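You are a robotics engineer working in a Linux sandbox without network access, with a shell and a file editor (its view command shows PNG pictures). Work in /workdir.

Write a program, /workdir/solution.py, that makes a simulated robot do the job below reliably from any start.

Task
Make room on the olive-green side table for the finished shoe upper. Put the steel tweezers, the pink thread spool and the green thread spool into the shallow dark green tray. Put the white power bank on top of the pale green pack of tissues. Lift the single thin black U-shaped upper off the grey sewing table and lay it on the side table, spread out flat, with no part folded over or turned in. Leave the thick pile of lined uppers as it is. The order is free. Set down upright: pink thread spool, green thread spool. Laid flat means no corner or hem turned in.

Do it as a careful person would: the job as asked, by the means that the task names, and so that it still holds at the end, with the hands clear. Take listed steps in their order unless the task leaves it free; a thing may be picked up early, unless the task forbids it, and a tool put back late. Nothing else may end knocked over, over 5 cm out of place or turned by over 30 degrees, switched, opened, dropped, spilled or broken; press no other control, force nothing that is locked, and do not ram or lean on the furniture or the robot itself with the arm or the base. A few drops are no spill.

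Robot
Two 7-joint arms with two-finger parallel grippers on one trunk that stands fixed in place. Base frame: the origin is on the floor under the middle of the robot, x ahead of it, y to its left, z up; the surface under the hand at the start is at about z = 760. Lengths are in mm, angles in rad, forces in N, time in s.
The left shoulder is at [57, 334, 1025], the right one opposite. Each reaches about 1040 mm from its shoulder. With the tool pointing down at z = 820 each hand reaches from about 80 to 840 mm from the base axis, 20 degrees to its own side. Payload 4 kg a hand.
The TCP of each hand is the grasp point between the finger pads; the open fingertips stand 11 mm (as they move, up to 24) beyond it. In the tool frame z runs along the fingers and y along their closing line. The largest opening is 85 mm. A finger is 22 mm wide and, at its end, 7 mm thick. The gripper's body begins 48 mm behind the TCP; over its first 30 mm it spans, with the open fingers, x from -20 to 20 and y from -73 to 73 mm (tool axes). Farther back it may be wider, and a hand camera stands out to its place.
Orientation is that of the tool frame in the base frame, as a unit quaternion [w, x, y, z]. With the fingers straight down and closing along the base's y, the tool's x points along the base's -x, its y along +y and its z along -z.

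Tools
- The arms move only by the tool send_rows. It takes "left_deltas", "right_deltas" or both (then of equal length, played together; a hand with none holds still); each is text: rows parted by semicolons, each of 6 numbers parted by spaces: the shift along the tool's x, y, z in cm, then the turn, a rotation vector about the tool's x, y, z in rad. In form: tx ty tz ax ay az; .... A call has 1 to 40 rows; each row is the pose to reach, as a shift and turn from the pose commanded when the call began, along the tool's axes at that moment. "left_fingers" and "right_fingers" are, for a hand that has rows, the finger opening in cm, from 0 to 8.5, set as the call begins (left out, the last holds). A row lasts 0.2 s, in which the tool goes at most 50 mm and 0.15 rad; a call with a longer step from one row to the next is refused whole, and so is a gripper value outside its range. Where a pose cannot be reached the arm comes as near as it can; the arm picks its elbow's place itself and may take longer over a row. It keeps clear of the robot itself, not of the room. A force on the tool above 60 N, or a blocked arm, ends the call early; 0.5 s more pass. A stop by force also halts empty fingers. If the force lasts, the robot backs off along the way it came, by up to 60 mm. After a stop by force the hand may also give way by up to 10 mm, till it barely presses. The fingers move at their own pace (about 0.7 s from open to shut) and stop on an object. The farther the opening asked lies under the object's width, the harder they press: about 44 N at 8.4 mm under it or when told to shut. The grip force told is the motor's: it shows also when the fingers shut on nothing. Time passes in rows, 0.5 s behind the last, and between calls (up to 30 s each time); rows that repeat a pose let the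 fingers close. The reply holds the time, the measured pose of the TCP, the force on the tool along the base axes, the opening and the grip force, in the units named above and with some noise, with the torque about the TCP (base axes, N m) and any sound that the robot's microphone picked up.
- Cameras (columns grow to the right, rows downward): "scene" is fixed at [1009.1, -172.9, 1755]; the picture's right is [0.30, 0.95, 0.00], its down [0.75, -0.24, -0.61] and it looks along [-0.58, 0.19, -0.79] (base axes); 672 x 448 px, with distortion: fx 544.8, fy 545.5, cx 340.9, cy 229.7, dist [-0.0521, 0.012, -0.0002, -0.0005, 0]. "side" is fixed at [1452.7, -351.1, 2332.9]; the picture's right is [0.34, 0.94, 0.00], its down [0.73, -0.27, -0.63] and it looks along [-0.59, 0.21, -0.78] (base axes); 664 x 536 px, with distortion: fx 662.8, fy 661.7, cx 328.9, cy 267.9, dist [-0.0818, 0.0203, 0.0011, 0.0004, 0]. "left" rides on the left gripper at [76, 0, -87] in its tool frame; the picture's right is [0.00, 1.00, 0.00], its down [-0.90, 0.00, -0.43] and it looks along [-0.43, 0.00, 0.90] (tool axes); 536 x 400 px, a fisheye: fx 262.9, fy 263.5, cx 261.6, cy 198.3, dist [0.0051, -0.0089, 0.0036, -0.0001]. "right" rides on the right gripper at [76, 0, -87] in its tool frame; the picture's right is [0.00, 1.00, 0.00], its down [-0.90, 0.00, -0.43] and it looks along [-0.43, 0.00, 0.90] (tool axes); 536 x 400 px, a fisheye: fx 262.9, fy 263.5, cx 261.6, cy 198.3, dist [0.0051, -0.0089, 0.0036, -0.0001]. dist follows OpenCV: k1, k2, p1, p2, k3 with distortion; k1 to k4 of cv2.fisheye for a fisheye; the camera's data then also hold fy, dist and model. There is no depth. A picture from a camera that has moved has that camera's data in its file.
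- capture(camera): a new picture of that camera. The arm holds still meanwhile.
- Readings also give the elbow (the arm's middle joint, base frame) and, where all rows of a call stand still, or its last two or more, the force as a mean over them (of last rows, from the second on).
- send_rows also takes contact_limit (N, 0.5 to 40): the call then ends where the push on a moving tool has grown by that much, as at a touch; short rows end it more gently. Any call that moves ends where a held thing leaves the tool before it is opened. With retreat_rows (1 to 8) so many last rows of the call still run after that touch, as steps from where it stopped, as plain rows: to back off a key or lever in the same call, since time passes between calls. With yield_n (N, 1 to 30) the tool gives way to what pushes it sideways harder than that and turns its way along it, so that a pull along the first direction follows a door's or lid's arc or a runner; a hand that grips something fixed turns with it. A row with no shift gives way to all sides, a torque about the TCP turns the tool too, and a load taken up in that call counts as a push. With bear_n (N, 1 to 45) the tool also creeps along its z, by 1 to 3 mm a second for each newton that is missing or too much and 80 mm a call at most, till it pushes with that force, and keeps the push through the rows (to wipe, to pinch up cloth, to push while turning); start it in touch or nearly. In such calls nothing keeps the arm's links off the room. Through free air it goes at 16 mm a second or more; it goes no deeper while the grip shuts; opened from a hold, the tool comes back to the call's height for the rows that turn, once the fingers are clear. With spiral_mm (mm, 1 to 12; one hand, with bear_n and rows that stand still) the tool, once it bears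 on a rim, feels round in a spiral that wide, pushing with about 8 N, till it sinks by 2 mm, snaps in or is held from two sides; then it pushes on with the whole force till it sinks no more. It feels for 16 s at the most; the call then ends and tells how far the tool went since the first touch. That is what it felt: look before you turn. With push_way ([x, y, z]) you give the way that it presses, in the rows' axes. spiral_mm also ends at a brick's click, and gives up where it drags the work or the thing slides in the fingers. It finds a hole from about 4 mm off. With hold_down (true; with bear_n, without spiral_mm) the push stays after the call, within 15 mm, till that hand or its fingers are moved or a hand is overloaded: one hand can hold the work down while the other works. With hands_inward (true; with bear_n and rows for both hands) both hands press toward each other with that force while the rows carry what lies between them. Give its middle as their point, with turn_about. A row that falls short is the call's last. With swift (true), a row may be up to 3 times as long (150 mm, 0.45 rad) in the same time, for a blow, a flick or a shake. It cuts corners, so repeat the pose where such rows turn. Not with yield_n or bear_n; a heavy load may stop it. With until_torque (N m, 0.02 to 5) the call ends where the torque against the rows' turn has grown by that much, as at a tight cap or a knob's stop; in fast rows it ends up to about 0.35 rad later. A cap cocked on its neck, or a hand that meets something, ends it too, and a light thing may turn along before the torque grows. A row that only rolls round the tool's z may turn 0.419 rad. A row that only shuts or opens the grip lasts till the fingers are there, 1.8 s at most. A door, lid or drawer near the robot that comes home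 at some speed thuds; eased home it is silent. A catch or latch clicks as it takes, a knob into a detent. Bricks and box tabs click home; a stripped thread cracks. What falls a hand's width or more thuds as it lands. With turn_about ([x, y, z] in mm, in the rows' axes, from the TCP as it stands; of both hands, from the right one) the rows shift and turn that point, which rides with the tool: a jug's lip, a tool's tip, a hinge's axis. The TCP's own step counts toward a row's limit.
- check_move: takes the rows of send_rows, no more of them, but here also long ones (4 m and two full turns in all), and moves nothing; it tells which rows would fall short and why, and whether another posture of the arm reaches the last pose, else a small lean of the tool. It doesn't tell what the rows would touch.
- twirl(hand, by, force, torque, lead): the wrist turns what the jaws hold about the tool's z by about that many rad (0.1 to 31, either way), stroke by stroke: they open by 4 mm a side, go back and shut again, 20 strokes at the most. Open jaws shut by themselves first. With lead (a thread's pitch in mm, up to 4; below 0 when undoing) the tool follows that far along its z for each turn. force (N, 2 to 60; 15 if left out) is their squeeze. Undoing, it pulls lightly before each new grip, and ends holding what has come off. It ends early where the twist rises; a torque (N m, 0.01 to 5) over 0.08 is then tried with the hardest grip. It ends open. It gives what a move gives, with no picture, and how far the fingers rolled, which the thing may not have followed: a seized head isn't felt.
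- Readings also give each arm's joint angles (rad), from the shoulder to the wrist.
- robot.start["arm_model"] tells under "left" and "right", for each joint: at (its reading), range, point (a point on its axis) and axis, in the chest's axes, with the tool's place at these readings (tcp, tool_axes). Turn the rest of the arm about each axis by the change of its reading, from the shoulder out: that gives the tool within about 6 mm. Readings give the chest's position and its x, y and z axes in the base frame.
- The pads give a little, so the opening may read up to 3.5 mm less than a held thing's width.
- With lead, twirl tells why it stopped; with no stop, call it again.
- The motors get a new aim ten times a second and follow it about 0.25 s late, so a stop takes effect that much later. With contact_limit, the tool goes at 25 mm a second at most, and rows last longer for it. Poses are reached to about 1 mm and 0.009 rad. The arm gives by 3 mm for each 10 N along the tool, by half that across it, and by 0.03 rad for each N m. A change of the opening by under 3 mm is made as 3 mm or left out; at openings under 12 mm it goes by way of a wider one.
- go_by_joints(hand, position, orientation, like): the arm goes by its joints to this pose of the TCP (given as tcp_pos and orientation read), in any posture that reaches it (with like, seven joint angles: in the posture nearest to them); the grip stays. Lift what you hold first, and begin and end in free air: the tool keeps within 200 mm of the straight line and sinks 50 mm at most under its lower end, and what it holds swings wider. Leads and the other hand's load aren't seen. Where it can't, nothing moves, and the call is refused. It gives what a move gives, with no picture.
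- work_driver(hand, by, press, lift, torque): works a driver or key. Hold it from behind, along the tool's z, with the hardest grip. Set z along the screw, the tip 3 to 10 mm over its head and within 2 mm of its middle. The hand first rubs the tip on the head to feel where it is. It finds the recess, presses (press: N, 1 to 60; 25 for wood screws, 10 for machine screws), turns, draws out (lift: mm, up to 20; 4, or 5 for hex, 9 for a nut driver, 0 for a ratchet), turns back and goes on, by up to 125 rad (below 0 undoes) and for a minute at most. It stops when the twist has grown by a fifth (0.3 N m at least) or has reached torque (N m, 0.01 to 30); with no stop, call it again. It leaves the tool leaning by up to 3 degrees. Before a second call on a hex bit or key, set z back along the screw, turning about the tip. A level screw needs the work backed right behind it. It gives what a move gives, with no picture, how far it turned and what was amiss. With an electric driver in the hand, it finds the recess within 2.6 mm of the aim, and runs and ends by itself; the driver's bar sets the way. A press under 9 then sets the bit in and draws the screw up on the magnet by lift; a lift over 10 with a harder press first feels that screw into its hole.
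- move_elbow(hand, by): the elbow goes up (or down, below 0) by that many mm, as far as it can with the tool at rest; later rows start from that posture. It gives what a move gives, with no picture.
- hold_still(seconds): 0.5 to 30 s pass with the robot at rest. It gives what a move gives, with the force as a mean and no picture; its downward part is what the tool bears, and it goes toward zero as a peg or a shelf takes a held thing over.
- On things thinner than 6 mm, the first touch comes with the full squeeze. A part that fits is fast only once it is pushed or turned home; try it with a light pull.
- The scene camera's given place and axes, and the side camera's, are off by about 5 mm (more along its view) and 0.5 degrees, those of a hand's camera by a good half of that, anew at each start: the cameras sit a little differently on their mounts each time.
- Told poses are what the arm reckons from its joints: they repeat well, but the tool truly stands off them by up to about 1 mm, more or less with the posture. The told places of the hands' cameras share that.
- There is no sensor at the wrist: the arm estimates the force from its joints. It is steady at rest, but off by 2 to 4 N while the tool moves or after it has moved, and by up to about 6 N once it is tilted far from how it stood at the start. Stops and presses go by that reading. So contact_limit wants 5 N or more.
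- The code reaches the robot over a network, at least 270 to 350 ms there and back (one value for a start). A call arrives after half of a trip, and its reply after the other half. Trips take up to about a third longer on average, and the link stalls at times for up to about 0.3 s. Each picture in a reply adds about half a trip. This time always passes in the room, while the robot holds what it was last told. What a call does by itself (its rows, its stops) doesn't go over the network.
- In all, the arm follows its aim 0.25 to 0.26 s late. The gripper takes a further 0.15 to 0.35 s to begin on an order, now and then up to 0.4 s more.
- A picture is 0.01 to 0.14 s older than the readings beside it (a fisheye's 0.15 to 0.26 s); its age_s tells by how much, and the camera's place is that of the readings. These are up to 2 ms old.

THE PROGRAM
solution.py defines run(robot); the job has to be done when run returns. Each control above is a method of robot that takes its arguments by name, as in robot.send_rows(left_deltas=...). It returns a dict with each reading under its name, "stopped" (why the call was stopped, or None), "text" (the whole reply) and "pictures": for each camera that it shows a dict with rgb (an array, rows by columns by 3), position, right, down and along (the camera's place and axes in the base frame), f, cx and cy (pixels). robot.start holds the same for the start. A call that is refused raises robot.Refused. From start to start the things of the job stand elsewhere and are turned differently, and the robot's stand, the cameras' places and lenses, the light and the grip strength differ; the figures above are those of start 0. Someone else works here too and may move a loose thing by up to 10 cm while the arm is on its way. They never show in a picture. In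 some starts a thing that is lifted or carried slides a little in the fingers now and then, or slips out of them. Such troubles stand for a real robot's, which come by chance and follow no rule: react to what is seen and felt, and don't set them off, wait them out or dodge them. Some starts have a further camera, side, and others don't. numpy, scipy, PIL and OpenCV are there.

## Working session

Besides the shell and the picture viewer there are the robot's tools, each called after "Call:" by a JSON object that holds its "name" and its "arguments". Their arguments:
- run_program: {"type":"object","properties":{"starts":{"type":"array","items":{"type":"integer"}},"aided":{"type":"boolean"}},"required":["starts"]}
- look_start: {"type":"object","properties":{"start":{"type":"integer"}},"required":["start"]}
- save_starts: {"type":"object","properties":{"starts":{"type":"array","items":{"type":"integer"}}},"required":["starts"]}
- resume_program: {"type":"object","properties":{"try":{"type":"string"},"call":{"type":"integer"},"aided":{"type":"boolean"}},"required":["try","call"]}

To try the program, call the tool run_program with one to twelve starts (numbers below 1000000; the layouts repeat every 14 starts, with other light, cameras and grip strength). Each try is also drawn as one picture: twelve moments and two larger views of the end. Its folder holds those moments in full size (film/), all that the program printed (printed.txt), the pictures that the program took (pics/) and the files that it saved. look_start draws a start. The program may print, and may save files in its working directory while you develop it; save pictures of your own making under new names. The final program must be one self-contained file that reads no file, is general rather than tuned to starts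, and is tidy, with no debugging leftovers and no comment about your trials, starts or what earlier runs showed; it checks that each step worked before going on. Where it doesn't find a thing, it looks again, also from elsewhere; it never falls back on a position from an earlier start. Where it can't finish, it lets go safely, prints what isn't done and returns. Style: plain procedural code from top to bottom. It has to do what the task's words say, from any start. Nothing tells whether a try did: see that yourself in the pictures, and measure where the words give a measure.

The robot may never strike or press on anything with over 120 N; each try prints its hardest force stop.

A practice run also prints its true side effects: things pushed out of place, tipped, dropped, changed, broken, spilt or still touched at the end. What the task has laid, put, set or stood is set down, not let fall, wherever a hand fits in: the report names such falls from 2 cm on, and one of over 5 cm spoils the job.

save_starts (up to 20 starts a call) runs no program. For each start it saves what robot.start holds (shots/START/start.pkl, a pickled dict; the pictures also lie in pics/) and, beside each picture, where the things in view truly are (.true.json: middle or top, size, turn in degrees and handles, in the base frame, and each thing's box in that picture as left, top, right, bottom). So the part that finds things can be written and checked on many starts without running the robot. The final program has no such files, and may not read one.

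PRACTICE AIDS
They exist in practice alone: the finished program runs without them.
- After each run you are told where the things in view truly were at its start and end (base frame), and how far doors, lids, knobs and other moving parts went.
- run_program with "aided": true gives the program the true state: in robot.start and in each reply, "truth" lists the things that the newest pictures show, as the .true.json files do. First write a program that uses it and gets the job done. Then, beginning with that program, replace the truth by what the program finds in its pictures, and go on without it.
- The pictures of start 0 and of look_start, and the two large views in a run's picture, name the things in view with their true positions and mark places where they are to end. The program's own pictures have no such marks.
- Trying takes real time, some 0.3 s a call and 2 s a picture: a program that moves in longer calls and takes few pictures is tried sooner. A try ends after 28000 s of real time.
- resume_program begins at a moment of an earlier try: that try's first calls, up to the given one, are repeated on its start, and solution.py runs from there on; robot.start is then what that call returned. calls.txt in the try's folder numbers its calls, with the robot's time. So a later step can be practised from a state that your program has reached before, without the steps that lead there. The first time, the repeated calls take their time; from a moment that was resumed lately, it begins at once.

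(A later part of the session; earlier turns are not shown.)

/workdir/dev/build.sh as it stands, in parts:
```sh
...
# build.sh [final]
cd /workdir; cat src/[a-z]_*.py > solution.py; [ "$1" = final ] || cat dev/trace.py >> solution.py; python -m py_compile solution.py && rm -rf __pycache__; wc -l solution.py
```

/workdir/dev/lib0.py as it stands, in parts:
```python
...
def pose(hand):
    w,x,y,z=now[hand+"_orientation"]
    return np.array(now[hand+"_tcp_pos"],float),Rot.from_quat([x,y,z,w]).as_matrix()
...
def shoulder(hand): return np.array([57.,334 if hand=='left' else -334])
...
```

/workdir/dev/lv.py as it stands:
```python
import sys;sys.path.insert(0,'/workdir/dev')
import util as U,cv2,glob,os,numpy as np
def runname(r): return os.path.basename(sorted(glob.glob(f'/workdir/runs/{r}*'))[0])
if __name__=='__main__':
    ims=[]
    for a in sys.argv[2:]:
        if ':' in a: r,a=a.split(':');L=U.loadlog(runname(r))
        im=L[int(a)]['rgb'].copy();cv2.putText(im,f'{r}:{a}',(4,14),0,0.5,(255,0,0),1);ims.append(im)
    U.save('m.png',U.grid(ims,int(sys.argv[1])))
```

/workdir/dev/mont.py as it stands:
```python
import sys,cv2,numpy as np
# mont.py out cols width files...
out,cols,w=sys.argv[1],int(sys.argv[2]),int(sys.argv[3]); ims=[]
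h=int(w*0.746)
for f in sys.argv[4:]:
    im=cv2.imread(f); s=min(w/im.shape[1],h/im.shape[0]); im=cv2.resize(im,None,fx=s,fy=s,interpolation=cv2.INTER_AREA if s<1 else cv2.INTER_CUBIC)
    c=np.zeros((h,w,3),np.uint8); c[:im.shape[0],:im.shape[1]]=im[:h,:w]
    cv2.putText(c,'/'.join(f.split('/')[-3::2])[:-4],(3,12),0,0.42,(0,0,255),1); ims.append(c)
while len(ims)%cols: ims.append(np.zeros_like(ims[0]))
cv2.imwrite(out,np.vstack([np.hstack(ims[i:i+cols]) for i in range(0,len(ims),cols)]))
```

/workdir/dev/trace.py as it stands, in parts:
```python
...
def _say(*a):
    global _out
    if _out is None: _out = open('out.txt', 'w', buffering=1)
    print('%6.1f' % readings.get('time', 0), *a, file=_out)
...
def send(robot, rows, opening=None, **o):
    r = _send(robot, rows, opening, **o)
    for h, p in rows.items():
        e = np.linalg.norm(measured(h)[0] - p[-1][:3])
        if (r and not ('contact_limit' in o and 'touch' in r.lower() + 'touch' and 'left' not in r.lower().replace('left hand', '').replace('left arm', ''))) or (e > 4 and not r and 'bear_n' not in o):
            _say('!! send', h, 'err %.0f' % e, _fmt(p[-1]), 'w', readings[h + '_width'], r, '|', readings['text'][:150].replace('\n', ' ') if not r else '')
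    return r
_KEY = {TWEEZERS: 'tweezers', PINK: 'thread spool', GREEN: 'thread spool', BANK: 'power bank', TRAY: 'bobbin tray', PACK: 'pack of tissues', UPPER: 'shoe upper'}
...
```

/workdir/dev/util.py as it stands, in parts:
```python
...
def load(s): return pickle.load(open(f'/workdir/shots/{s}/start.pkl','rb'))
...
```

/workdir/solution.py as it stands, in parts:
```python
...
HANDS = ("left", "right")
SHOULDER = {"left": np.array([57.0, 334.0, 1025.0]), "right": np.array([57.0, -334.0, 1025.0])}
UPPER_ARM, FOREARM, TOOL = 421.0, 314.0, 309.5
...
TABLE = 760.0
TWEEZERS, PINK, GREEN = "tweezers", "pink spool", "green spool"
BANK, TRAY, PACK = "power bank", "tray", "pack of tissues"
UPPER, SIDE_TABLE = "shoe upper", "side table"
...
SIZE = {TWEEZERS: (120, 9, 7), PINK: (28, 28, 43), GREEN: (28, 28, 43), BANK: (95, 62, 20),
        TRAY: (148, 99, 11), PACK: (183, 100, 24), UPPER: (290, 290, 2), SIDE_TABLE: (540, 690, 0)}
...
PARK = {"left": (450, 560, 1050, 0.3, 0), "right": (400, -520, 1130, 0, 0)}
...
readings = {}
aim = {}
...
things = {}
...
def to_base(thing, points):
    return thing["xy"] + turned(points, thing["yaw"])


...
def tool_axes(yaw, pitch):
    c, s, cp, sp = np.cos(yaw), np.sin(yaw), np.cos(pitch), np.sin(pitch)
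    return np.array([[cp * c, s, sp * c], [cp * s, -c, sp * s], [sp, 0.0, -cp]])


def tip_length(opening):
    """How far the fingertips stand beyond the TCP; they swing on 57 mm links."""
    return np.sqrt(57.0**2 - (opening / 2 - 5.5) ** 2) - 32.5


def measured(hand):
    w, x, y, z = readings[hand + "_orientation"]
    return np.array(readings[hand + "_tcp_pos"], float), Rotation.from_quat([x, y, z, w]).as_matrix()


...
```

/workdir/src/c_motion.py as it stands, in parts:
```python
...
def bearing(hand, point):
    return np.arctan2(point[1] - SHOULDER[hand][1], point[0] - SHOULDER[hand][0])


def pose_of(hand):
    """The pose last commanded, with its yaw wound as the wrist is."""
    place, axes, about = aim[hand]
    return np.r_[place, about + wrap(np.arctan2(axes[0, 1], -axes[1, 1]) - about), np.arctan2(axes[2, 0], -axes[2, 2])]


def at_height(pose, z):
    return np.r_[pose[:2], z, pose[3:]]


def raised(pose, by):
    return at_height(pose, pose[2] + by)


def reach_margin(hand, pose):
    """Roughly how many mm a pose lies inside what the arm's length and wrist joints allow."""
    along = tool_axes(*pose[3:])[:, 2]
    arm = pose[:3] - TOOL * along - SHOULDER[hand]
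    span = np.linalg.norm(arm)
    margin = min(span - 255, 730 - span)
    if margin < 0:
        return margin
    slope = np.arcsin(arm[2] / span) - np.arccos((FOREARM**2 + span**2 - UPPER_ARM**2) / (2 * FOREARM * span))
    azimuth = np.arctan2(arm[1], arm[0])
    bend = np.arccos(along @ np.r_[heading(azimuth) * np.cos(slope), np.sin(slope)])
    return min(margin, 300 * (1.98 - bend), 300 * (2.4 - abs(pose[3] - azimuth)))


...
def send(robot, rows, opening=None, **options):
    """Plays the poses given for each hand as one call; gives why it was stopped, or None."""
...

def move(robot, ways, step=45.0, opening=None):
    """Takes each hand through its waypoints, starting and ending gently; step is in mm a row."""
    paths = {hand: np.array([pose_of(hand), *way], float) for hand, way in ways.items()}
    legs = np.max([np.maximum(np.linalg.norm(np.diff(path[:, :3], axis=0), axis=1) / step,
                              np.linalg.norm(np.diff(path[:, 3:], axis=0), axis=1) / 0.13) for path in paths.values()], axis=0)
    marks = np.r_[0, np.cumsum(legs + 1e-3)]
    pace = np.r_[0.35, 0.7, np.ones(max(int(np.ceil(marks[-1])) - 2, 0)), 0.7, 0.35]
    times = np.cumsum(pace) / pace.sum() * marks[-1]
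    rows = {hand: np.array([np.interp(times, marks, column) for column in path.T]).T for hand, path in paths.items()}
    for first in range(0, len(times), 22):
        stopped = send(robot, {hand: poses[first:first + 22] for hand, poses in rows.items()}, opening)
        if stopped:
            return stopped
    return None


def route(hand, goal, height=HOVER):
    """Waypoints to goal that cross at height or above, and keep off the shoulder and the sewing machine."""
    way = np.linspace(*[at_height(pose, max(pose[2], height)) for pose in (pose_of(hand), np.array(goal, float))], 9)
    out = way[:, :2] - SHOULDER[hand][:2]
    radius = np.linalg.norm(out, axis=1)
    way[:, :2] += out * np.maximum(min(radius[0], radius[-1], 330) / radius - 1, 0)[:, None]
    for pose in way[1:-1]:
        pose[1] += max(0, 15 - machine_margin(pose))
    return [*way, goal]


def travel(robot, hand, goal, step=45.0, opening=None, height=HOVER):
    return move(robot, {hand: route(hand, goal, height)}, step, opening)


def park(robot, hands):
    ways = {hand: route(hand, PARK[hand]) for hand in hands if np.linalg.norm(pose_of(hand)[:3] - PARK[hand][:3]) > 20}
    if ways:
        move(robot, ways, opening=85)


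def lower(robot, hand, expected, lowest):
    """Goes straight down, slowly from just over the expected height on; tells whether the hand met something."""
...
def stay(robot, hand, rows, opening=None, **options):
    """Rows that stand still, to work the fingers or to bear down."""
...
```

```bash
cd /workdir; cut -c1-170 runs/009_start0/out.txt | grep -vE "stay|look#" | head -48 | tail -38; echo; grep -vE "stay|look#" runs/009_start1/out.txt | cut -c1-170 | tail -16; echo; tail -14 runs/009_start2/out.txt | cut -c1-200
```

```text
  44.1 take  right pink spool [372 251 797 0.30 0.00] -> True | z 855.2 w 27.3 F [-0.6, 0.8, -1.1]
  48.8   spot  <tray 313,-280 yaw 89 s0.98 v0.62> err +3 +0
  51.3 carry  right pink spool [372 251 797 0.30 0.00] final_drop -> [331 -246 799 0.31 0.00] | z 855.0 w 27.3 F [-1.9, -1.1, -0.9]
  55.4 lower  right 798.9 786.9 -> True | z 801.0 w 27.3 F [-0.3, -0.1, 0.7]
  61.7   spot  <pink s 328,-246 yaw 0 s1.00 v1.00> err -2 +0
  61.7   spot  <tray 312,-277 yaw 89 s0.87 v0.94> err +2 +3
  66.5   spot  <green  472,151 yaw 0 s1.00 v1.00> err +2 +1
  66.5 approach  green spool -> (59.8 right [472 151 797 0.60 0.00] final_drop)
  72.7 lower  right 787.9 796.9 -> False | z 796.3 w 60.5 F [-0.2, -0.4, 1.0]
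  76.7 take  right green spool [472 151 797 0.60 0.00] -> True | z 855.9 w 27.3 F [0.0, -1.3, -0.3]
  81.4   spot  <tray 313,-280 yaw 91 s0.80 v0.73> err +3 +0
  84.6 carry  right green spool [472 151 797 0.60 0.00] final_drop -> [330 -314 799 0.07 0.00] | z 855.5 w 27.3 F [-0.3, -0.7, -0.1]
  88.8 lower  right 798.9 786.9 -> True | z 800.5 w 27.3 F [-0.1, -1.2, -1.0]
  95.2   spot  <green  327,-314 yaw 0 s1.00 v1.00> err -2 +0
  95.2   spot  <tray 313,-281 yaw 89 s0.71 v0.95> err +3 -1
 100.2   spot  <power  272,142 yaw 2 s0.91 v1.00> err -2 +1
 100.2 approach  power bank -> (57.5 right [272 142 782 0.04 0.00] final_drop)
 106.2 lower  right 773.0 782.0 -> False | z 781.6 w 84.7 F [-0.7, -0.8, -0.8]
 110.6 take  right power bank [272 142 782 0.04 0.00] -> True | z 840.4 w 61.9 F [-0.1, -0.8, -3.4]
 117.0   spot  <pack o 371,-448 yaw -2 s0.63 v0.36> err +1 +2
 119.4 carry  right power bank [272 142 782 0.04 0.00] final_drop -> [371 -448 806 -0.03 0.00] | z 839.8 w 61.9 F [-0.8, -0.6, -2.7]
 122.9 lower  right 806.0 772.0 -> True | z 805.7 w 61.9 F [-0.5, -1.3, -0.7]
 129.1   spot  <power  374,-448 yaw -1 hi s0.80 v1.00> err +2 -1
 129.1   spot  <pack o 370,-449 yaw -1 s0.82 v0.96> err -0 +1
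 136.8   spot  <tweeze 340,92 yaw 95 s0.92 v1.00> err -0 -3
 136.8 approach  tweezers -> (49.9 left [340 92 785 -1.47 0.00] final_drop)
 143.9 lower  left 785.2 779.2 -> True | z 783.0 w 36.8 F [-0.5, -0.4, -0.2]
 149.1 take  left tweezers [340 92 785 -1.47 0.00] -> True | z 843.5 w 8.8 F [0.3, 0.6, -0.9]
 153.1   spot  <tray 310,-284 yaw 90 s0.68 v0.68> err -0 -4
 155.8 carry  left tweezers [340 92 785 -1.47 0.00] final_drop -> [288 -284 787 -1.57 0.00] | z 842.8 w 8.8 F [0.8, 0.0, -1.3]
 159.8 lower  left 787.2 775.2 -> True | z 790.1 w 8.8 F [-0.8, -0.5, 0.7]
 166.2   spot  <tweeze 286,-276 yaw 90 s0.79 v1.00> err -1 +6
 166.2   spot  <tray 310,-281 yaw 91 s0.77 v1.00> err -0 -1
 171.6   spot  <shoe u 576,-116 yaw 20 s0.96 v1.00> err +2 +0 open 1.0 top 762.0
 178.3 lower  left 785.0 777.0 -> True | z 786.3 w 39.9 F [-2.0, 0.7, 1.5]
 188.9 !! send left err 254 [529 -43 1050 0.34 0.00] w 0.7 stopped in row 4 (left hand): the held thing left the tool; the commanded pose is now the measured one | 
 198.4   spot NONE shoe upper None true [560.0, -95.0, 762.0] open 1.0 top 763.0
 201.4 end cpu 25 <side t 483,351 yaw 0 s0.77 v0.97> <tray 310,-281 yaw 91 s0.77 v1.00> <pack o 370,-449 yaw -1 s0.82 v0.96> <shoe u 576,-116 yaw 20 s0.96 v1.00> <tweeze 

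 179.8 lower  right 787.2 775.2 -> True | z 788.3 w 8.8 F [-0.8, 0.9, 0.5]
 186.4   spot  <tweeze 308,-190 yaw 135 s0.95 v1.00> err +1 -0
 186.4   spot  <tray 322,-172 yaw 134 s0.89 v1.00> err +0 +0
 191.6   spot  <pink s 252,354 yaw 0 s0.99 v1.00> err -0 +2
 191.6 approach  pink spool -> (54.5 right [252 354 799 1.30 0.20] final_drop)
 197.0 lower  right 789.6 798.6 -> False | z 798.4 w 59.5 F [-0.4, -1.6, 2.1]
 201.1 take  right pink spool [252 354 799 1.30 0.20] -> True | z 856.8 w 27.1 F [-0.1, 0.2, -1.5]
 203.4 !! send right err 310 [311 -136 857 1.44 0.20] w 0.0 stopped in row 8 (right hand): the held thing left the tool; the commanded pose is now the measured one | 
 203.4 carry  right pink spool [252 354 799 1.30 0.20] final_drop -> None | z 856.6 w 0.0 F [0.6, 2.7, -1.9]
 209.2   spot  <pink s 291,256 yaw 53 LYING s1.00 v1.00> err +0 +1 tilt 90
 217.6   spot  <pink s 285,251 yaw 51 LYING s0.99 v1.00> err -6 -4 tilt 90
 217.6 approach  pink spool -> (44.7 left [289 256 789 0.88 -0.55] standing_drop)
 222.9 lower  left 780.2 789.2 -> False | z 789.2 w 60.0 F [1.6, 1.5, -0.2]
 227.0 take  left pink spool [289 256 789 0.88 -0.55] -> True | z 847.2 w 27.6 F [1.1, 0.4, -1.7]
 231.1 !! send left err 54 [397 160 847 -1.30 0.95] w 27.6 None | time: 231.1 left_tcp_pos: [357.7, 196.0, 847.9] left_orientation: [0.042, 0.956, -0.229, 0.178] left_con
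 231.1 end cpu 34 <side t 485,300 yaw 0 s0.81 v0.97> <tray 322,-172 yaw 134 s0.89 v1.00> <pack o 328,-519 yaw 2 s0.76 v0.96> <shoe u 575,-165 yaw 19 s0.94 v1.00> <tweeze 

 209.7 stay  right 2 78 -> None | z 805.5 w 78.3 F [1.4, 1.9, -2.0]
 214.0 look#19 right [580 -357 890 0.04 0.00]
 214.0   spot  <power  581,-357 yaw 2 hi s0.88 v1.00> err +4 +0
 214.0   spot  <pack o 571,-356 yaw 91 s0.69 v0.90> err +0 +0
 222.5 look#20 left [573 -105 960 0.35 0.30]
 222.5   spot  <shoe u 674,-66 yaw 19 s0.96 v1.00> err +0 +1 open 1.0 top 762.0
 228.8 lower  left 785.0 777.0 -> True | z 786.0 w 40.0 F [-1.6, 0.6, 2.0]
 230.6 stay  left 5 -> None | z 785.3 w 40.0 F [-1.5, 0.4, 7.2]
 233.6 stay  left 8 0 -> None | z 786.7 w 0.0 F [1.0, -0.1, 7.3]
 234.9 !! send left err 259 [627 8 1050 0.33 0.00] w 0.0 stopped in row 4 (left hand): the held thing left the tool; the commanded pose is now the measured one | 
 236.7 stay  left 2 45 -> None | z 821.6 w 45.1 F [0.1, -1.0, 0.9]
 244.0 look#21 left [544 429 1010 0.00 0.00]
 244.0   spot NONE shoe upper None true [669.0, -59.0, 762.0] open 1.0 top 763.0
 246.8 end cpu 27 <side t 584,399 yaw 0 s0.87 v1.00> <tray 433,-253 yaw 99 s0.71 v0.83> <pack o 571,-356 yaw 91 s0.69 v0.90> <shoe u 674,-66 yaw 19 s0.96 v1.00> <tweeze 407,-255 yaw 99 s0.85 v1.00> <p
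```

```bash
cd /workdir && python - <<'E'
import sys;sys.path.insert(0,'dev')
import util as U,numpy as np
st=U.load(0)
for h in ('left','right'):
    m=st['arm_model'][h]
    print(h,{k:(v if k!='joints' else None) for k,v in m.items()} if isinstance(m,dict) else '')
    for j in m['joints']: print('  ',j)
E
python dev/mont.py dev/m.png 2 672 runs/009_start1/film/11* runs/009_start2/film/11*
```

```text
left {'at': [-0.59638, 0.76358, -1.31161, 1.44827, 0.73653, 1.48196, 2.43875], 'range': [[-3.05433, 3.05433], [-2.19911, 2.19911], [-3.05433, 3.05433], [0.03491, 2.53073], [-3.05433, 3.05433], [-2.04204, 2.04204], [-3.05433, 3.05433]], 'point': [[60.0, 330.0, -128.4], [57.0, 334.4, 0.0], [173.8, 421.4, 152.0], [291.4, 499.3, 308.2], [447.2, 361.4, 294.2], [527.6, 293.1, 284.9], [527.8, 293.0, 117.5]], 'axis': [[0.0, 0.0, -1.0], [-0.5616, 0.8274, 0.0], [0.5722, 0.3884, 0.7223], [0.4338, 0.6041, -0.6684], [0.7607, -0.6432, -0.0876], [0.6457, 0.7636, 0.0009], [0.0014, 0.0, -1.0]], 'slides': [False, False, False, False, False, False, False], 'tcp': [528.0, 293.0, -24.6], 'tool_axes': [[-1.0, -0.0008, -0.0014], [-0.0008, 1.0, 0.0], [0.0014, 0.0, -1.0]]}Traceback (most recent call last):
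  File "<stdin>", line 7, in <module>
KeyError: 'joints'
```

View /workdir/dev/m.png

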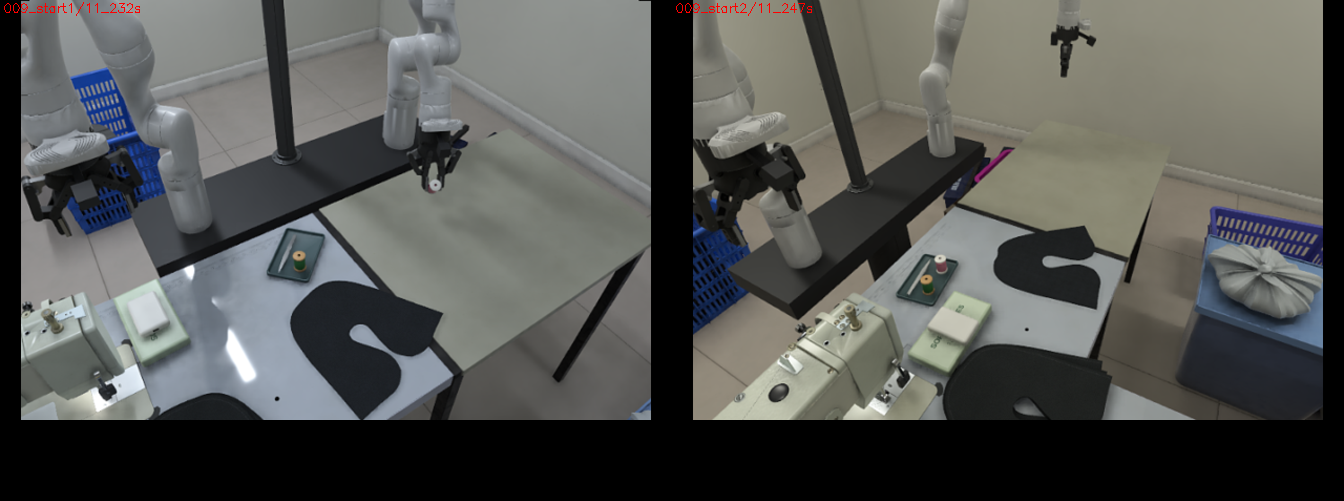

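```bash
cd /workdir && python - <<'E'
p='src/c_motion.py';s=open(p).read()
old=s[s.index("    out = way[:, :2] - SHOULDER"):s.index("    for pose in way[1:-1]:")]
s=s.replace(old,'''    out = np.array([wrist_of(hand, pose)[:2] for pose in way])
    radius = np.linalg.norm(out, axis=1)
    way[:, :2] += out * np.maximum(min(radius[0], radius[-1], 330) / radius - 1, 0)[:, None]
''')
s=s.replace('''def reach_margin(hand, pose):''','''def wrist_of(hand, pose):
    """Where the wrist is, from the shoulder."""
    return pose[:3] - TOOL * tool_axes(*pose[3:])[:, 2] - SHOULDER[hand]


def reach_margin(hand, pose):''')
s=s.replace('''    along = tool_axes(*pose[3:])[:, 2]
    arm = pose[:3] - TOOL * along - SHOULDER[hand]
''','''    arm = wrist_of(hand, pose)
''').replace("np.arccos(along @ np.r_","np.arccos(tool_axes(*pose[3:])[:, 2] @ np.r_")
old=s[s.index("    for first in range(0, len(times), 22):"):s.index("def route(")]
s=s.replace(old,'''    for first in range(0, len(times), 22):
        part = {hand: poses[first:first + 22] for hand, poses in rows.items()}
        stopped = send(robot, part, opening)
        if stopped:
            return stopped
        for hand, poses in part.items():
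            off = pose_of(hand) - poses[-1]
            if np.linalg.norm(off[:3]) > 12 or np.linalg.norm(off[3:]) > 0.06:
                return "fell short"
    return None


''')
s=s.replace("starting and ending gently; step is in mm a row.","starting and ending gently, at step mm a row; gives why it ended early, or None.")
s=s.replace("/ 0.13) for","/ 0.12) for").replace("def move(robot, ways, step=45.0","def move(robot, ways, step=42.0").replace("goal, step=45.0","goal, step=42.0")
open(p,'w').write(s)
p='dev/trace.py';s=open(p).read()
s=s.replace("readings['text'][:150].replace('\\n', ' ') if not r else ''","' '.join(l for l in readings['text'].split('\\n') if not l.startswith(('left_', 'right_', 'time', 'chest', 'truth')))[:260] if not r else ''")
open(p,'w').write(s)
E
cat > dev/xbase.py <<'E'


def xinit(robot):
    readings.update(robot.start)
    for hand, sense in zip(HANDS, (-1, 1)):
        place, axes = measured(hand)
        aim[hand] = place, axes, bearing(hand, place) + sense * readings[hand + "_joint angles"][6]
    xtruth(robot.start['truth'])
    move(robot, {h: route(h, PARK[h], 1090) for h in HANDS})
def xtruth(tr):
    sp = [PINK, GREEN]
    for t in tr:
        n = {v: k for k, v in _KEY.items()}.get(t['name'], t['name'])
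        if t['name'] == 'thread spool': n = sp.pop(0)
        if n == SIDE_TABLE: things[n] = dict(name=n, xy=np.array(t['top'][:2]) + (14, -50), yaw=0., lying=False, floor=TABLE)
        elif n == UPPER:
            oc = np.array(t['own_corners']); d = oc[3] - oc[2]
            things[n] = dict(name=n, xy=np.array(t['centre'][:2]), yaw=np.arctan2(-d[0], d[1]), lying=False, floor=TABLE, t=t)
        elif n in SIZE: things[n] = dict(name=n, xy=np.array(t['centre'][:2]), yaw=np.radians(t['yaw'] + (90 if n in (BANK, PACK) else 0)), lying=t['tilt'] > 45, floor=TABLE)
def xsee(robot, cam='scene'):
    xtruth(robot.capture(camera=cam)['truth']); t = things[UPPER]['t']
    return 'c %s top %s open %s' % (t['centre'], t['top_z'], t['lies_open'])
def extra(): return ' '.join(l for l in readings['text'].split('\n') if not l.startswith(('left_', 'right_', 'time', 'chest', 'truth')))[:200]
E
cat > dev/x1.py <<'E'
def run(robot):
    xinit(robot); h = 'left'
    for u, v, dy, op, F in [(-110,0,0,40,8),(-107,27,-.33,40,8),(-110,0,0,60,8),(-110,0,0,60,15),(-105,0,0,85,10),(-110,0,0,40,15),(-100,0,-1.57,50,10),(-128,0,-1.57,60,8),(-110,0,0,25,8)]:
        up = things[UPPER]; p = np.r_[to_base(up, (u, v)), TABLE + 2 + tip_length(op), up['yaw'] + dy, 0]
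        travel(robot, h, raised(p, 14), opening=op, height=850)
        lower(robot, h, p[2], p[2] - 8)
        stay(robot, h, 5, bear_n=F); t = readings['time']
        stay(robot, h, 8, 0, bear_n=F); w = readings['left_width']; z = readings['left_tcp_pos'][2]; t = readings['time'] - t; e = extra()
        s = move(robot, {h: [at_height(p, 850)]}, 12)
        _say('RES', (u, v, dy, op, F), 'w', w, 'z', z, 'dt %.1f' % t, 'lifted w', readings['left_width'], s and s[:60], xsee(robot), e)
        move(robot, {h: [at_height(p, 792)]}, 12); stay(robot, h, 2, 50); move(robot, {h: [at_height(p, 850)]}, 25)
        _say('RES    after', xsee(robot))
E
cat > dev/bx.sh <<'E'
#!/bin/bash
cd /workdir; cat src/[a-z]_*.py dev/trace.py dev/xbase.py dev/$1.py > solution.py; python -m py_compile solution.py && rm -rf __pycache__
E
chmod +x dev/bx.sh; dev/bx.sh x1
```

```text
(no output)
```

Call:
{"name": "run_program", "arguments": {"starts": [2], "aided": true}}

```text
start 2: the program ran to its end; ended at 204 s after 92 calls; force stops 0; side effects: none; picture: runs/010_start2/film.png
truly, at the start (base frame, mm): tweezers middle [614.0, 154.0, 764.0], turned -157.0 degrees; bobbin tray middle [431.0, -253.0, 765.0], turned -80.0 degrees; thread spool middle [615.0, 654.0, 781.0], turned 147.0 degrees; thread spool middle [500.0, 216.0, 781.0], turned 54.0 degrees; power bank middle [502.0, 474.0, 770.0], turned 0.0 degrees; pack of tissues middle [571.0, -356.0, 772.0], turned 3.0 degrees; shoe upper middle [674.0, -67.0, 762.0], its own corners [[563.0, -3.0, 762.0], [559.0, -158.0, 762.0], [827.0, -166.0, 762.0], [731.0, 107.0, 762.0]], 100% lying open; side table top [570.0, 450.0, 760.0], turned -90.0 degrees
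truly, at the end (base frame, mm): tweezers middle [614.0, 154.0, 764.0], turned -157.0 degrees; bobbin tray middle [431.0, -253.0, 765.0], turned -80.0 degrees; thread spool middle [615.0, 654.0, 781.0], turned 147.0 degrees; thread spool middle [500.0, 216.0, 781.0], turned 54.0 degrees; power bank middle [502.0, 474.0, 770.0], turned 0.0 degrees; pack of tissues middle [571.0, -356.0, 772.0], turned 3.0 degrees; shoe upper middle [633.0, -63.0, 762.0], its own corners [[510.0, -40.0, 762.0], [549.0, -179.0, 762.0], [808.0, -114.0, 762.0], [630.0, 120.0, 762.0]], 100% lying open; side table top [570.0, 450.0, 760.0], turned -90.0 degrees; pre-tension nut middle [463.0, -575.0, 980.0], turned to 135.0 degrees (shut 0.0, open 270.0); foot pressure screw middle [548.0, -537.0, 1019.0], turned to 135.0 degrees (shut 0.0, open 270.0); tension nut middle [470.0, -574.0, 877.0], turned to 135.0 degrees (shut 0.0, open 270.0); winder spindle middle [550.0, -725.0, 996.0], turned to 0.0 degrees (shut 0.0, open 360.0); winder latch middle [533.0, -762.0, 1003.0], turned to 0.0 degrees (shut 0.0, open 48.0); foot lifter middle [589.0, -520.0, 862.0], turned to -0.0 degrees (shut 0.0, open 80.0); stitch length dial middle [459.0, -762.0, 892.0], turned to 90.0 degrees (shut 0.0, open 180.0); seam key middle [556.0, -825.0, 1025.0], slid to -0.0 (shut 0.0, open 3.0)
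truly, parts that move: foot pressure screw turns from 0 (shut) to 270 (open) degrees: 135 at the start, 135 to 135 on the way, 135 at the end; take-up lever turns from 0 (shut) to 45 (open) degrees: 0 at the start, 0 to 0 on the way, 0 at the end; pre-tension nut turns from 0 (shut) to 270 (open) degrees: 135 at the start, 135 to 135 on the way, 135 at the end; tension nut turns from 0 (shut) to 270 (open) degrees: 135 at the start, 135 to 135 on the way, 135 at the end; foot lifter turns from 0 (shut) to 80 (open) degrees: -0 at the start, -0 to -0 on the way, -0 at the end; presser foot slides from 0 (shut) to 13 (open) mm: -0 at the start, -0 to -0 on the way, -0 at the end; winder spindle turns from 0 (shut) to 360 (open) degrees: 0 at the start, 0 to 0 on the way, 0 at the end; slide plate slides from 0 (shut) to 45 (open) mm: -0 at the start, -0 to -0 on the way, -0 at the end
```

```bash
cd /workdir; grep RES $(ls -d runs/* | tail -1)/out.txt | cut -c1-260
```

```text
  25.9 RES (-110, 0, 0, 40, 8) w 0.0 z 786.6 dt 7.2 lifted w 0.0 stopped in row 4 (left hand): the held thing left the tool;  c [668.0, -60.0, 762.0] top 764.0 open 1.0 left joints allow a turn about the tool's z of: [4.363, -2.269]
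  31.5 RES    after c [668.0, -60.0, 762.0] top 764.0 open 1.0
  48.3 RES (-107, 27, -0.33, 40, 8) w 5.7 z 787.3 dt 7.2 lifted w 3.5 None c [651.0, -67.0, 779.0] top 834.0 open 0.97 left joints allow a turn about the tool's z of: [4.363, -2.618]
  54.7 RES    after c [667.0, -65.0, 762.0] top 767.0 open 1.0
  68.6 RES (-110, 0, 0, 60, 8) w 4.3 z 786.8 dt 4.4 lifted w 4.3 None c [649.0, -67.0, 783.0] top 837.0 open 0.91 left joints allow a turn about the tool's z of: [4.538, -2.269]
  74.8 RES    after c [661.0, -60.0, 762.0] top 772.0 open 1.0
  88.3 RES (-110, 0, 0, 60, 15) w 4.3 z 786.4 dt 4.6 lifted w 4.3 fell short c [642.0, -57.0, 782.0] top 834.0 open 0.89 left joints allow a turn about the tool's z of: [4.538, -2.094]
  94.5 RES    after c [654.0, -54.0, 762.0] top 774.0 open 1.0
 108.2 RES (-105, 0, 0, 85, 10) w 4.3 z 786.6 dt 5.2 lifted w 4.3 None c [633.0, -56.0, 789.0] top 856.0 open 0.83 left joints allow a turn about the tool's z of: [4.712, -2.094]
 114.4 RES    after c [645.0, -54.0, 763.0] top 774.0 open 1.0
 126.4 RES (-110, 0, 0, 40, 15) w 4.1 z 786.7 dt 3.0 lifted w 4.1 None c [631.0, -62.0, 776.0] top 830.0 open 0.97 left joints allow a turn about the tool's z of: [4.712, -2.094]
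 132.9 RES    after c [645.0, -55.0, 762.0] top 769.0 open 1.0
 148.7 RES (-100, 0, -1.57, 50, 10) w 4.1 z 786.8 dt 4.2 lifted w 4.1 None c [615.0, -65.0, 782.0] top 837.0 open 0.95 left joints allow a turn about the tool's z of: [3.142, -3.665]
 155.1 RES    after c [634.0, -53.0, 762.0] top 774.0 open 1.0
 171.8 RES (-128, 0, -1.57, 60, 8) w 3.2 z 786.6 dt 7.2 lifted w 2.7 None c [614.0, -77.0, 774.0] top 843.0 open 1.0 left joints allow a turn about the tool's z of: [3.316, -3.491]
 178.2 RES    after c [633.0, -62.0, 762.0] top 767.0 open 1.0
 196.7 RES (-110, 0, 0, 25, 8) w 0.0 z 786.3 dt 7.2 lifted w 0.0 None c [633.0, -63.0, 762.0] top 768.0 open 1.0 left joints allow a turn about the tool's z of: [4.887, -1.92]
 203.1 RES    after c [633.0, -63.0, 762.0] top 768.0 open 1.0
```

```bash
cd /workdir && grep -E '!!|stay  left (5|8)' runs/010_start2/out.txt | cut -c1-220 | head -16; python dev/mont.py dev/m.png 4 400 $(ls runs/010_start2/pics/*scene*.png | sed -n '4,7p;14,17p'); ls runs/010_start2/pics | head -5
```

```text
  17.3 stay  left 5 -> None | z 785.2 w 40.0 F [0.4, 1.1, 7.6]
  24.5 stay  left 8 0 -> None | z 786.6 w 0.0 F [1.3, 0.6, 8.3]
  25.9 !! send left err 41 [570 -103 850 0.34 0.00] w 0.0 stopped in row 4 (left hand): the held thing left the tool; the commanded pose is now the measured one | 
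  38.7 stay  left 5 -> None | z 784.9 w 40.8 F [-0.8, 0.1, 8.4]
  45.9 stay  left 8 0 -> None | z 787.3 w 5.7 F [0.6, -0.2, 7.7]
  48.3 !! send left err 4 [560 -83 850 0.12 0.00] w 3.5 None | left joints allow a turn about the tool's z of: [4.189, -2.618]
  61.8 stay  left 5 -> None | z 781.5 w 59.9 F [-1.4, 0.4, 8.4]
  66.2 stay  left 8 0 -> None | z 786.8 w 4.3 F [2.1, -0.6, 7.7]
  68.6 !! send left err 7 [566 -109 850 0.41 0.00] w 4.3 None | left joints allow a turn about the tool's z of: [4.538, -2.094]
  81.3 stay  left 5 -> None | z 781.0 w 61.3 F [-2.0, 0.2, 14.1]
  85.9 stay  left 8 0 -> None | z 786.4 w 4.3 F [0.6, -1.2, 14.7]
  88.3 !! send left err 12 [563 -109 850 0.46 0.00] w 4.3 None | left joints allow a turn about the tool's z of: [4.538, -2.094]
 100.6 stay  left 5 -> None | z 773.0 w 85.6 F [-1.2, 2.1, 9.3]
 105.8 stay  left 8 0 -> None | z 786.6 w 4.3 F [0.3, -1.2, 10.2]
 108.2 !! send left err 7 [563 -106 850 0.52 0.00] w 4.3 None | left joints allow a turn about the tool's z of: [4.538, -2.094]
 121.0 stay  left 5 -> None | z 784.5 w 40.8 F [-1.5, 0.9, 14.3]
000_left.json
000_left.png
000_right.json
000_right.png
000_scene.json
```

View /workdir/dev/m.png

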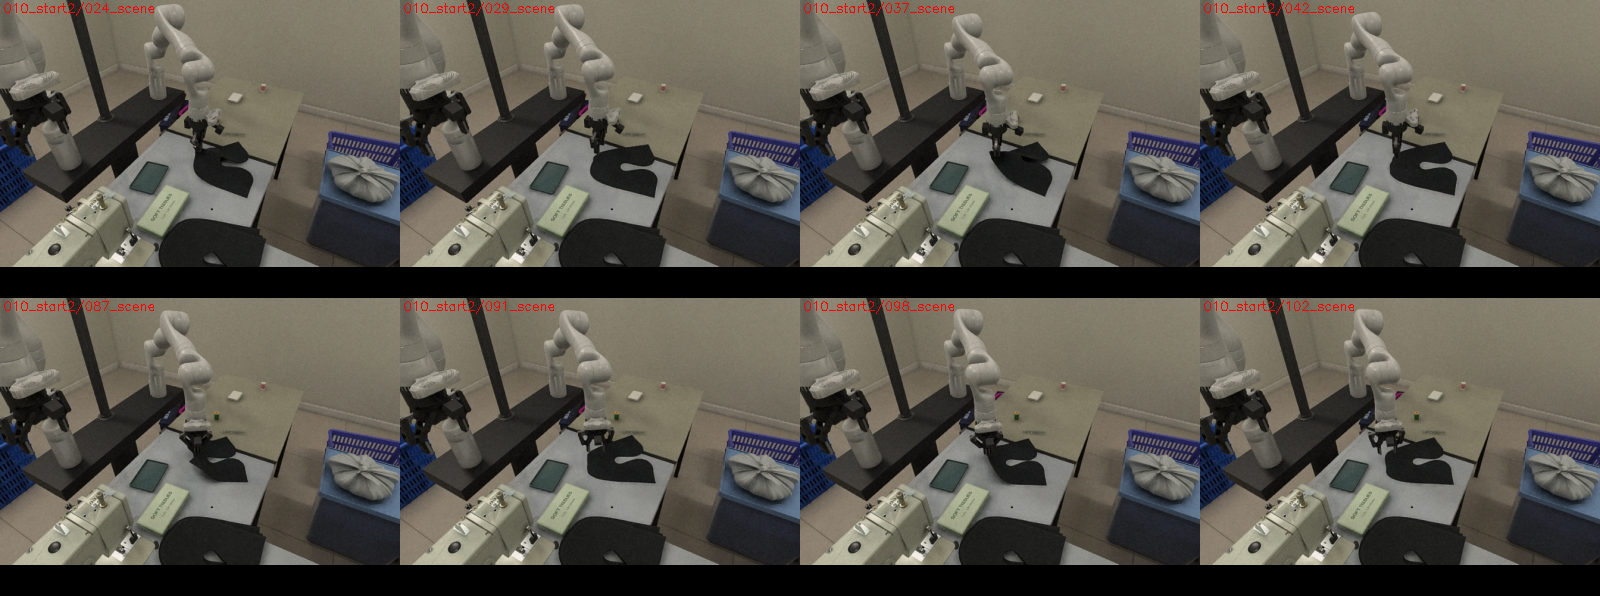

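```bash
cd /workdir
grep -n "21[0-9]\.[0-9] s" runs/009_start2/calls.txt
cat > dev/x2.py <<'E'
def xresume(robot):
    readings.update(robot.start)
    for hand, sense in zip(HANDS, (-1, 1)):
        place, axes = measured(hand)
        aim[hand] = place, axes, bearing(hand, place) + sense * readings[hand + "_joint angles"][6]
    xsee(robot, 'side'); park(robot, HANDS)
def xpinch(robot, h, op=60, F=10):
    up = things[UPPER]; p = np.r_[to_base(up, (-110, 0)), TABLE + 2 + tip_length(op), up['yaw'], 0]
    travel(robot, h, raised(p, 14), opening=op, height=850)
    lower(robot, h, p[2], p[2] - 8)
    stay(robot, h, 4, bear_n=F); stay(robot, h, 8, 0, bear_n=F)
    send(robot, {h: [raised(pose_of(h), z) for z in (5, 12, 22, 32, 40)]})
    s = move(robot, {h: [np.r_[to_base(up, (-40, 0)) + (0, 60 * (up['xy'][1] < 200)), 1050, p[3], 0]]}, 25)
    _say('RES lifted', readings['left_width'], s)
def laying(forward, z): return np.r_[to_base(things[SIDE_TABLE], (forward, 30)), z, 0, 0]
def run(robot):
    xresume(robot); h = 'left'
    for V in (1, 2, 3, 4):
        xpinch(robot, h); travel(robot, h, laying(95, 1050), 25)
        if V == 1: _say('RES hang', xsee(robot, 'side'), things[UPPER]['t']['own_corners'])
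        s = move(robot, {h: [laying(95, 1010), laying(45, 960), laying(-35, 890), laying(-125, 797)]}, 14)
        lower(robot, h, TABLE + 26, TABLE + 20)
        if V == 1: stay(robot, h, 3, bear_n=6); stay(robot, h, 8, 70, bear_n=6)
        if V == 2:
            stay(robot, h, 3, bear_n=6)
            for o in (25, 45, 60, 75): stay(robot, h, 4, o, bear_n=6)
        if V == 3: stay(robot, h, 2, 70)
        if V == 4: stay(robot, h, 3, bear_n=12); stay(robot, h, 8, 80, bear_n=12)
        send(robot, {h: [raised(pose_of(h), z) for z in (5, 12, 22, 32, 40)]})
        travel(robot, h, laying(-60, 1000), opening=85)
        _say('RES V', V, s, xsee(robot, 'left'), things[UPPER]['t']['own_corners'])
E
dev/bx.sh x2
```

```text
87:87 211.9 s send_rows
88:88 214.0 s send_rows
89:89 214.3 s capture
90:90 218.0 s send_rows
```

Call:
{"name": "resume_program", "arguments": {"try": "009_start2", "call": 88, "aided": true}}

```text
start 2: the program ran to its end; ended at 373 s after 65 calls; force stops 0; side effects: none; picture: runs/011_start2/film.png
truly, at the start (base frame, mm): tweezers middle [614.0, 154.0, 764.0], turned -157.0 degrees; bobbin tray middle [431.0, -253.0, 765.0], turned -80.0 degrees; thread spool middle [615.0, 654.0, 781.0], turned 147.0 degrees; thread spool middle [500.0, 216.0, 781.0], turned 54.0 degrees; power bank middle [502.0, 474.0, 770.0], turned 0.0 degrees; pack of tissues middle [571.0, -356.0, 772.0], turned 3.0 degrees; shoe upper middle [674.0, -67.0, 762.0], its own corners [[563.0, -3.0, 762.0], [559.0, -158.0, 762.0], [827.0, -166.0, 762.0], [731.0, 107.0, 762.0]], 100% lying open; side table top [570.0, 450.0, 760.0], turned -90.0 degrees
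truly, at the end (base frame, mm): tweezers middle [408.0, -258.0, 768.0], turned 101.0 degrees; bobbin tray middle [430.0, -254.0, 765.0], turned -80.0 degrees; thread spool middle [443.0, -214.0, 785.0], turned 152.0 degrees; thread spool middle [455.0, -285.0, 785.0], turned 36.0 degrees; power bank middle [577.0, -357.0, 794.0], turned 92.0 degrees; pack of tissues middle [571.0, -356.0, 772.0], turned 3.0 degrees; shoe upper middle [569.0, 435.0, 762.0], its own corners [[483.0, 525.0, 762.0], [431.0, 393.0, 763.0], [678.0, 288.0, 762.0], [675.0, 586.0, 762.0]], 100% lying open; side table top [570.0, 450.0, 760.0], turned -90.0 degrees; pre-tension nut middle [463.0, -575.0, 980.0], turned to 135.0 degrees (shut 0.0, open 270.0); foot pressure screw middle [548.0, -537.0, 1019.0], turned to 135.0 degrees (shut 0.0, open 270.0); tension nut middle [470.0, -574.0, 877.0], turned to 135.0 degrees (shut 0.0, open 270.0); winder spindle middle [550.0, -725.0, 996.0], turned to 0.0 degrees (shut 0.0, open 360.0); winder latch middle [533.0, -762.0, 1003.0], turned to 0.0 degrees (shut 0.0, open 48.0); foot lifter middle [589.0, -520.0, 862.0], turned to -0.0 degrees (shut 0.0, open 80.0); stitch length dial middle [459.0, -762.0, 892.0], turned to 90.0 degrees (shut 0.0, open 180.0); seam key middle [556.0, -825.0, 1025.0], slid to -0.0 (shut 0.0, open 3.0)
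truly, parts that move: foot pressure screw turns from 0 (shut) to 270 (open) degrees: 135 at the start, 135 to 135 on the way, 135 at the end; take-up lever turns from 0 (shut) to 45 (open) degrees: 0 at the start, 0 to 0 on the way, 0 at the end; pre-tension nut turns from 0 (shut) to 270 (open) degrees: 135 at the start, 135 to 135 on the way, 135 at the end; foot lifter turns from 0 (shut) to 80 (open) degrees: -0 at the start, -0 to -0 on the way, -0 at the end; tension nut turns from 0 (shut) to 270 (open) degrees: 135 at the start, 135 to 135 on the way, 135 at the end; slide plate slides from 0 (shut) to 45 (open) mm: -0 at the start, -0 to -0 on the way, -0 at the end; presser foot slides from 0 (shut) to 13 (open) mm: -0 at the start, -0 to -0 on the way, -0 at the end; winder spindle turns from 0 (shut) to 360 (open) degrees: 0 at the start, 0 to 0 on the way, 0 at the end
```

```bash
cd /workdir; grep -E 'RES|!!' $(ls -d runs/* | tail -1)/out.txt | cut -c1-260
```

```text
 233.0 !! send left err 7 [572 -105 827 0.33 0.00] w 4.3 None | left joints allow a turn about the tool's z of: [4.363, -2.269]
 236.2 !! send left err 43 [636 -20 1050 0.34 0.00] w 4.3 None | left hand out of reach, approached as far as the arm can: row 11 (row 11: joint 4 at its end (1 is at the shoulder); short by 19.0 mm and 0.0 rad) left joints allow a turn about the tool's z of: 
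 236.2 RES lifted 4.3 fell short
 241.3 RES hang c [746.0, 432.0, 961.0] top 1047.0 open 0.43 [[672.0, 469.0, 970.0], [652.0, 427.0, 1005.0], [767.0, 342.0, 861.0], [786.0, 493.0, 835.0]]
 259.8 RES V 1 None c [564.0, 438.0, 762.0] top 771.0 open 1.0 [[475.0, 524.0, 762.0], [428.0, 390.0, 762.0], [679.0, 295.0, 762.0], [663.0, 594.0, 762.0]]
 273.1 !! send left err 5 [456 432 827 0.05 -0.00] w 4.3 None | left joints allow a turn about the tool's z of: [4.014, -4.363]
 276.3 RES lifted 4.3 None
 301.9 RES V 2 None c [572.0, 431.0, 762.0] top 768.0 open 1.0 [[486.0, 523.0, 762.0], [433.0, 384.0, 762.0], [684.0, 289.0, 762.0], [679.0, 578.0, 762.0]]
 318.1 RES lifted 4.1 None
 335.9 RES V 3 None c [565.0, 438.0, 763.0] top 778.0 open 1.0 [[475.0, 522.0, 762.0], [430.0, 390.0, 765.0], [680.0, 293.0, 762.0], [662.0, 596.0, 762.0]]
 349.1 !! send left err 4 [456 431 827 0.06 0.01] w 4.3 None | left joints allow a turn about the tool's z of: [4.014, -4.363]
 352.3 RES lifted 4.3 None
 370.3 !! send left err 19 [460 431 815 -0.00 0.00] w 79.9 stopped in row 4 (left hand): the held thing left the tool; the commanded pose is now the measured one | 
 372.7 RES V 4 None c [569.0, 435.0, 762.0] top 770.0 open 1.0 [[483.0, 525.0, 762.0], [431.0, 393.0, 763.0], [678.0, 288.0, 762.0], [675.0, 586.0, 762.0]]
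```

```bash
cd /workdir && python - <<'E'
s=open('dev/x2.py').read()
s=s[:s.index('def run(robot)')].replace("to_base(up, (-40, 0)) + (0, 60 * (up['xy'][1] < 200)), 1050, p[3], 0]]","to_base(up, (-60, 0)) + (0, 120 * (up['xy'][1] < 200)), 1045, p[3], 0.1]]")
open('dev/x2.py','w').write(s)
open('dev/x3.py','w').write(s+'''
def up(robot, h): send(robot, {h: [raised(pose_of(h), z) for z in (5, 12, 22, 30)]}); move(robot, {h: [at_height(pose_of(h), 810)]})
def rep(robot, tag, cam='left'):
    r = xsee(robot, cam); c = np.array(things[UPPER]['t']['own_corners'])
    _say('RES', tag, r, 'toe %.0f heel %.0f' % (np.linalg.norm(c[0] - c[1]), np.linalg.norm(c[2] - c[3])))
def spread(robot, h, steps, F=6):
    lower(robot, h, TABLE + 26, TABLE + 20); stay(robot, h, 3, bear_n=F)
    for o in steps: stay(robot, h, 3, o, bear_n=F)
    up(robot, h)
def run(robot):
    xresume(robot); h = 'left'
    for V in (1, 2, 3):
        xpinch(robot, h, 50 if V == 3 else 60, 12); travel(robot, h, laying(95, 1045), 25)
        s = move(robot, {h: [laying(95, 1010), laying(45, 960), laying(-35, 890), laying(-125, 797)]}, 14)
        spread(robot, h, (15, 25, 35, 45, 55, 65, 75) if V == 2 else (25, 45, 60, 75)); rep(robot, (V, 'released'))
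        if V == 1:
            move(robot, {h: [laying(-140, 810)]}, opening=14); spread(robot, h, (28, 42, 56)); rep(robot, (V, 'spread at toe'))
        if V == 2:
            move(robot, {h: [laying(-135, 810)]}, opening=0); spread(robot, h, (), 12); rep(robot, (V, 'pressed'))
        if V == 3:
            move(robot, {h: [laying(-140, 810)]}, opening=25); spread(robot, h, (50,), 10); rep(robot, (V, 'spread at toe'))
    for V, way in enumerate([[laying(60, 1045)], [laying(95, 1010), laying(45, 960), laying(10, 925)]]):
        xpinch(robot, h); move(robot, {h: way}, 25); stay(robot, h, 3, 40)
        travel(robot, h, laying(-40, 1050), opening=85); rep(robot, (V, 'dropped'))
''')
E
dev/bx.sh x3
```

```text
(no output)
```

Call:
{"name": "resume_program", "arguments": {"try": "009_start2", "call": 88, "aided": true}}

```text
start 2: the program ran to its end; ended at 426 s after 101 calls; force stops 0; side effects: none; picture: runs/012_start2/film.png
truly, at the start (base frame, mm): tweezers middle [614.0, 154.0, 764.0], turned -157.0 degrees; bobbin tray middle [431.0, -253.0, 765.0], turned -80.0 degrees; thread spool middle [615.0, 654.0, 781.0], turned 147.0 degrees; thread spool middle [500.0, 216.0, 781.0], turned 54.0 degrees; power bank middle [502.0, 474.0, 770.0], turned 0.0 degrees; pack of tissues middle [571.0, -356.0, 772.0], turned 3.0 degrees; shoe upper middle [674.0, -67.0, 762.0], its own corners [[563.0, -3.0, 762.0], [559.0, -158.0, 762.0], [827.0, -166.0, 762.0], [731.0, 107.0, 762.0]], 100% lying open; side table top [570.0, 450.0, 760.0], turned -90.0 degrees
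truly, at the end (base frame, mm): tweezers middle [408.0, -258.0, 768.0], turned 101.0 degrees; bobbin tray middle [430.0, -254.0, 765.0], turned -80.0 degrees; thread spool middle [443.0, -214.0, 785.0], turned 152.0 degrees; thread spool middle [455.0, -285.0, 785.0], turned 36.0 degrees; power bank middle [577.0, -357.0, 794.0], turned 92.0 degrees; pack of tissues middle [571.0, -356.0, 772.0], turned 3.0 degrees; shoe upper middle [604.0, 507.0, 770.0], its own corners [[553.0, 441.0, 763.0], [467.0, 473.0, 804.0], [722.0, 478.0, 765.0], [743.0, 501.0, 764.0]], 59% lying open; side table top [570.0, 450.0, 760.0], turned -90.0 degrees; pre-tension nut middle [463.0, -575.0, 980.0], turned to 135.0 degrees (shut 0.0, open 270.0); foot pressure screw middle [548.0, -537.0, 1019.0], turned to 135.0 degrees (shut 0.0, open 270.0); tension nut middle [470.0, -574.0, 877.0], turned to 135.0 degrees (shut 0.0, open 270.0); winder spindle middle [550.0, -725.0, 996.0], turned to 0.0 degrees (shut 0.0, open 360.0); winder latch middle [533.0, -762.0, 1003.0], turned to 0.0 degrees (shut 0.0, open 48.0); foot lifter middle [589.0, -520.0, 862.0], turned to -0.0 degrees (shut 0.0, open 80.0); stitch length dial middle [459.0, -762.0, 892.0], turned to 90.0 degrees (shut 0.0, open 180.0); seam key middle [556.0, -825.0, 1025.0], slid to -0.0 (shut 0.0, open 3.0)
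truly, parts that move: foot lifter turns from 0 (shut) to 80 (open) degrees: -0 at the start, -0 to -0 on the way, -0 at the end; slide plate slides from 0 (shut) to 45 (open) mm: -0 at the start, -0 to -0 on the way, -0 at the end; presser foot slides from 0 (shut) to 13 (open) mm: -0 at the start, -0 to -0 on the way, -0 at the end; foot pressure screw turns from 0 (shut) to 270 (open) degrees: 135 at the start, 135 to 135 on the way, 135 at the end; pre-tension nut turns from 0 (shut) to 270 (open) degrees: 135 at the start, 135 to 135 on the way, 135 at the end; winder spindle turns from 0 (shut) to 360 (open) degrees: 0 at the start, 0 to 0 on the way, 0 at the end; winder latch turns from 0 (shut) to 48 (open) degrees: 0 at the start, 0 to 0 on the way, 0 at the end; seam key slides from 0 (shut) to 3 (open) mm: -0 at the start, -0 to -0 on the way, -0 at the end
```

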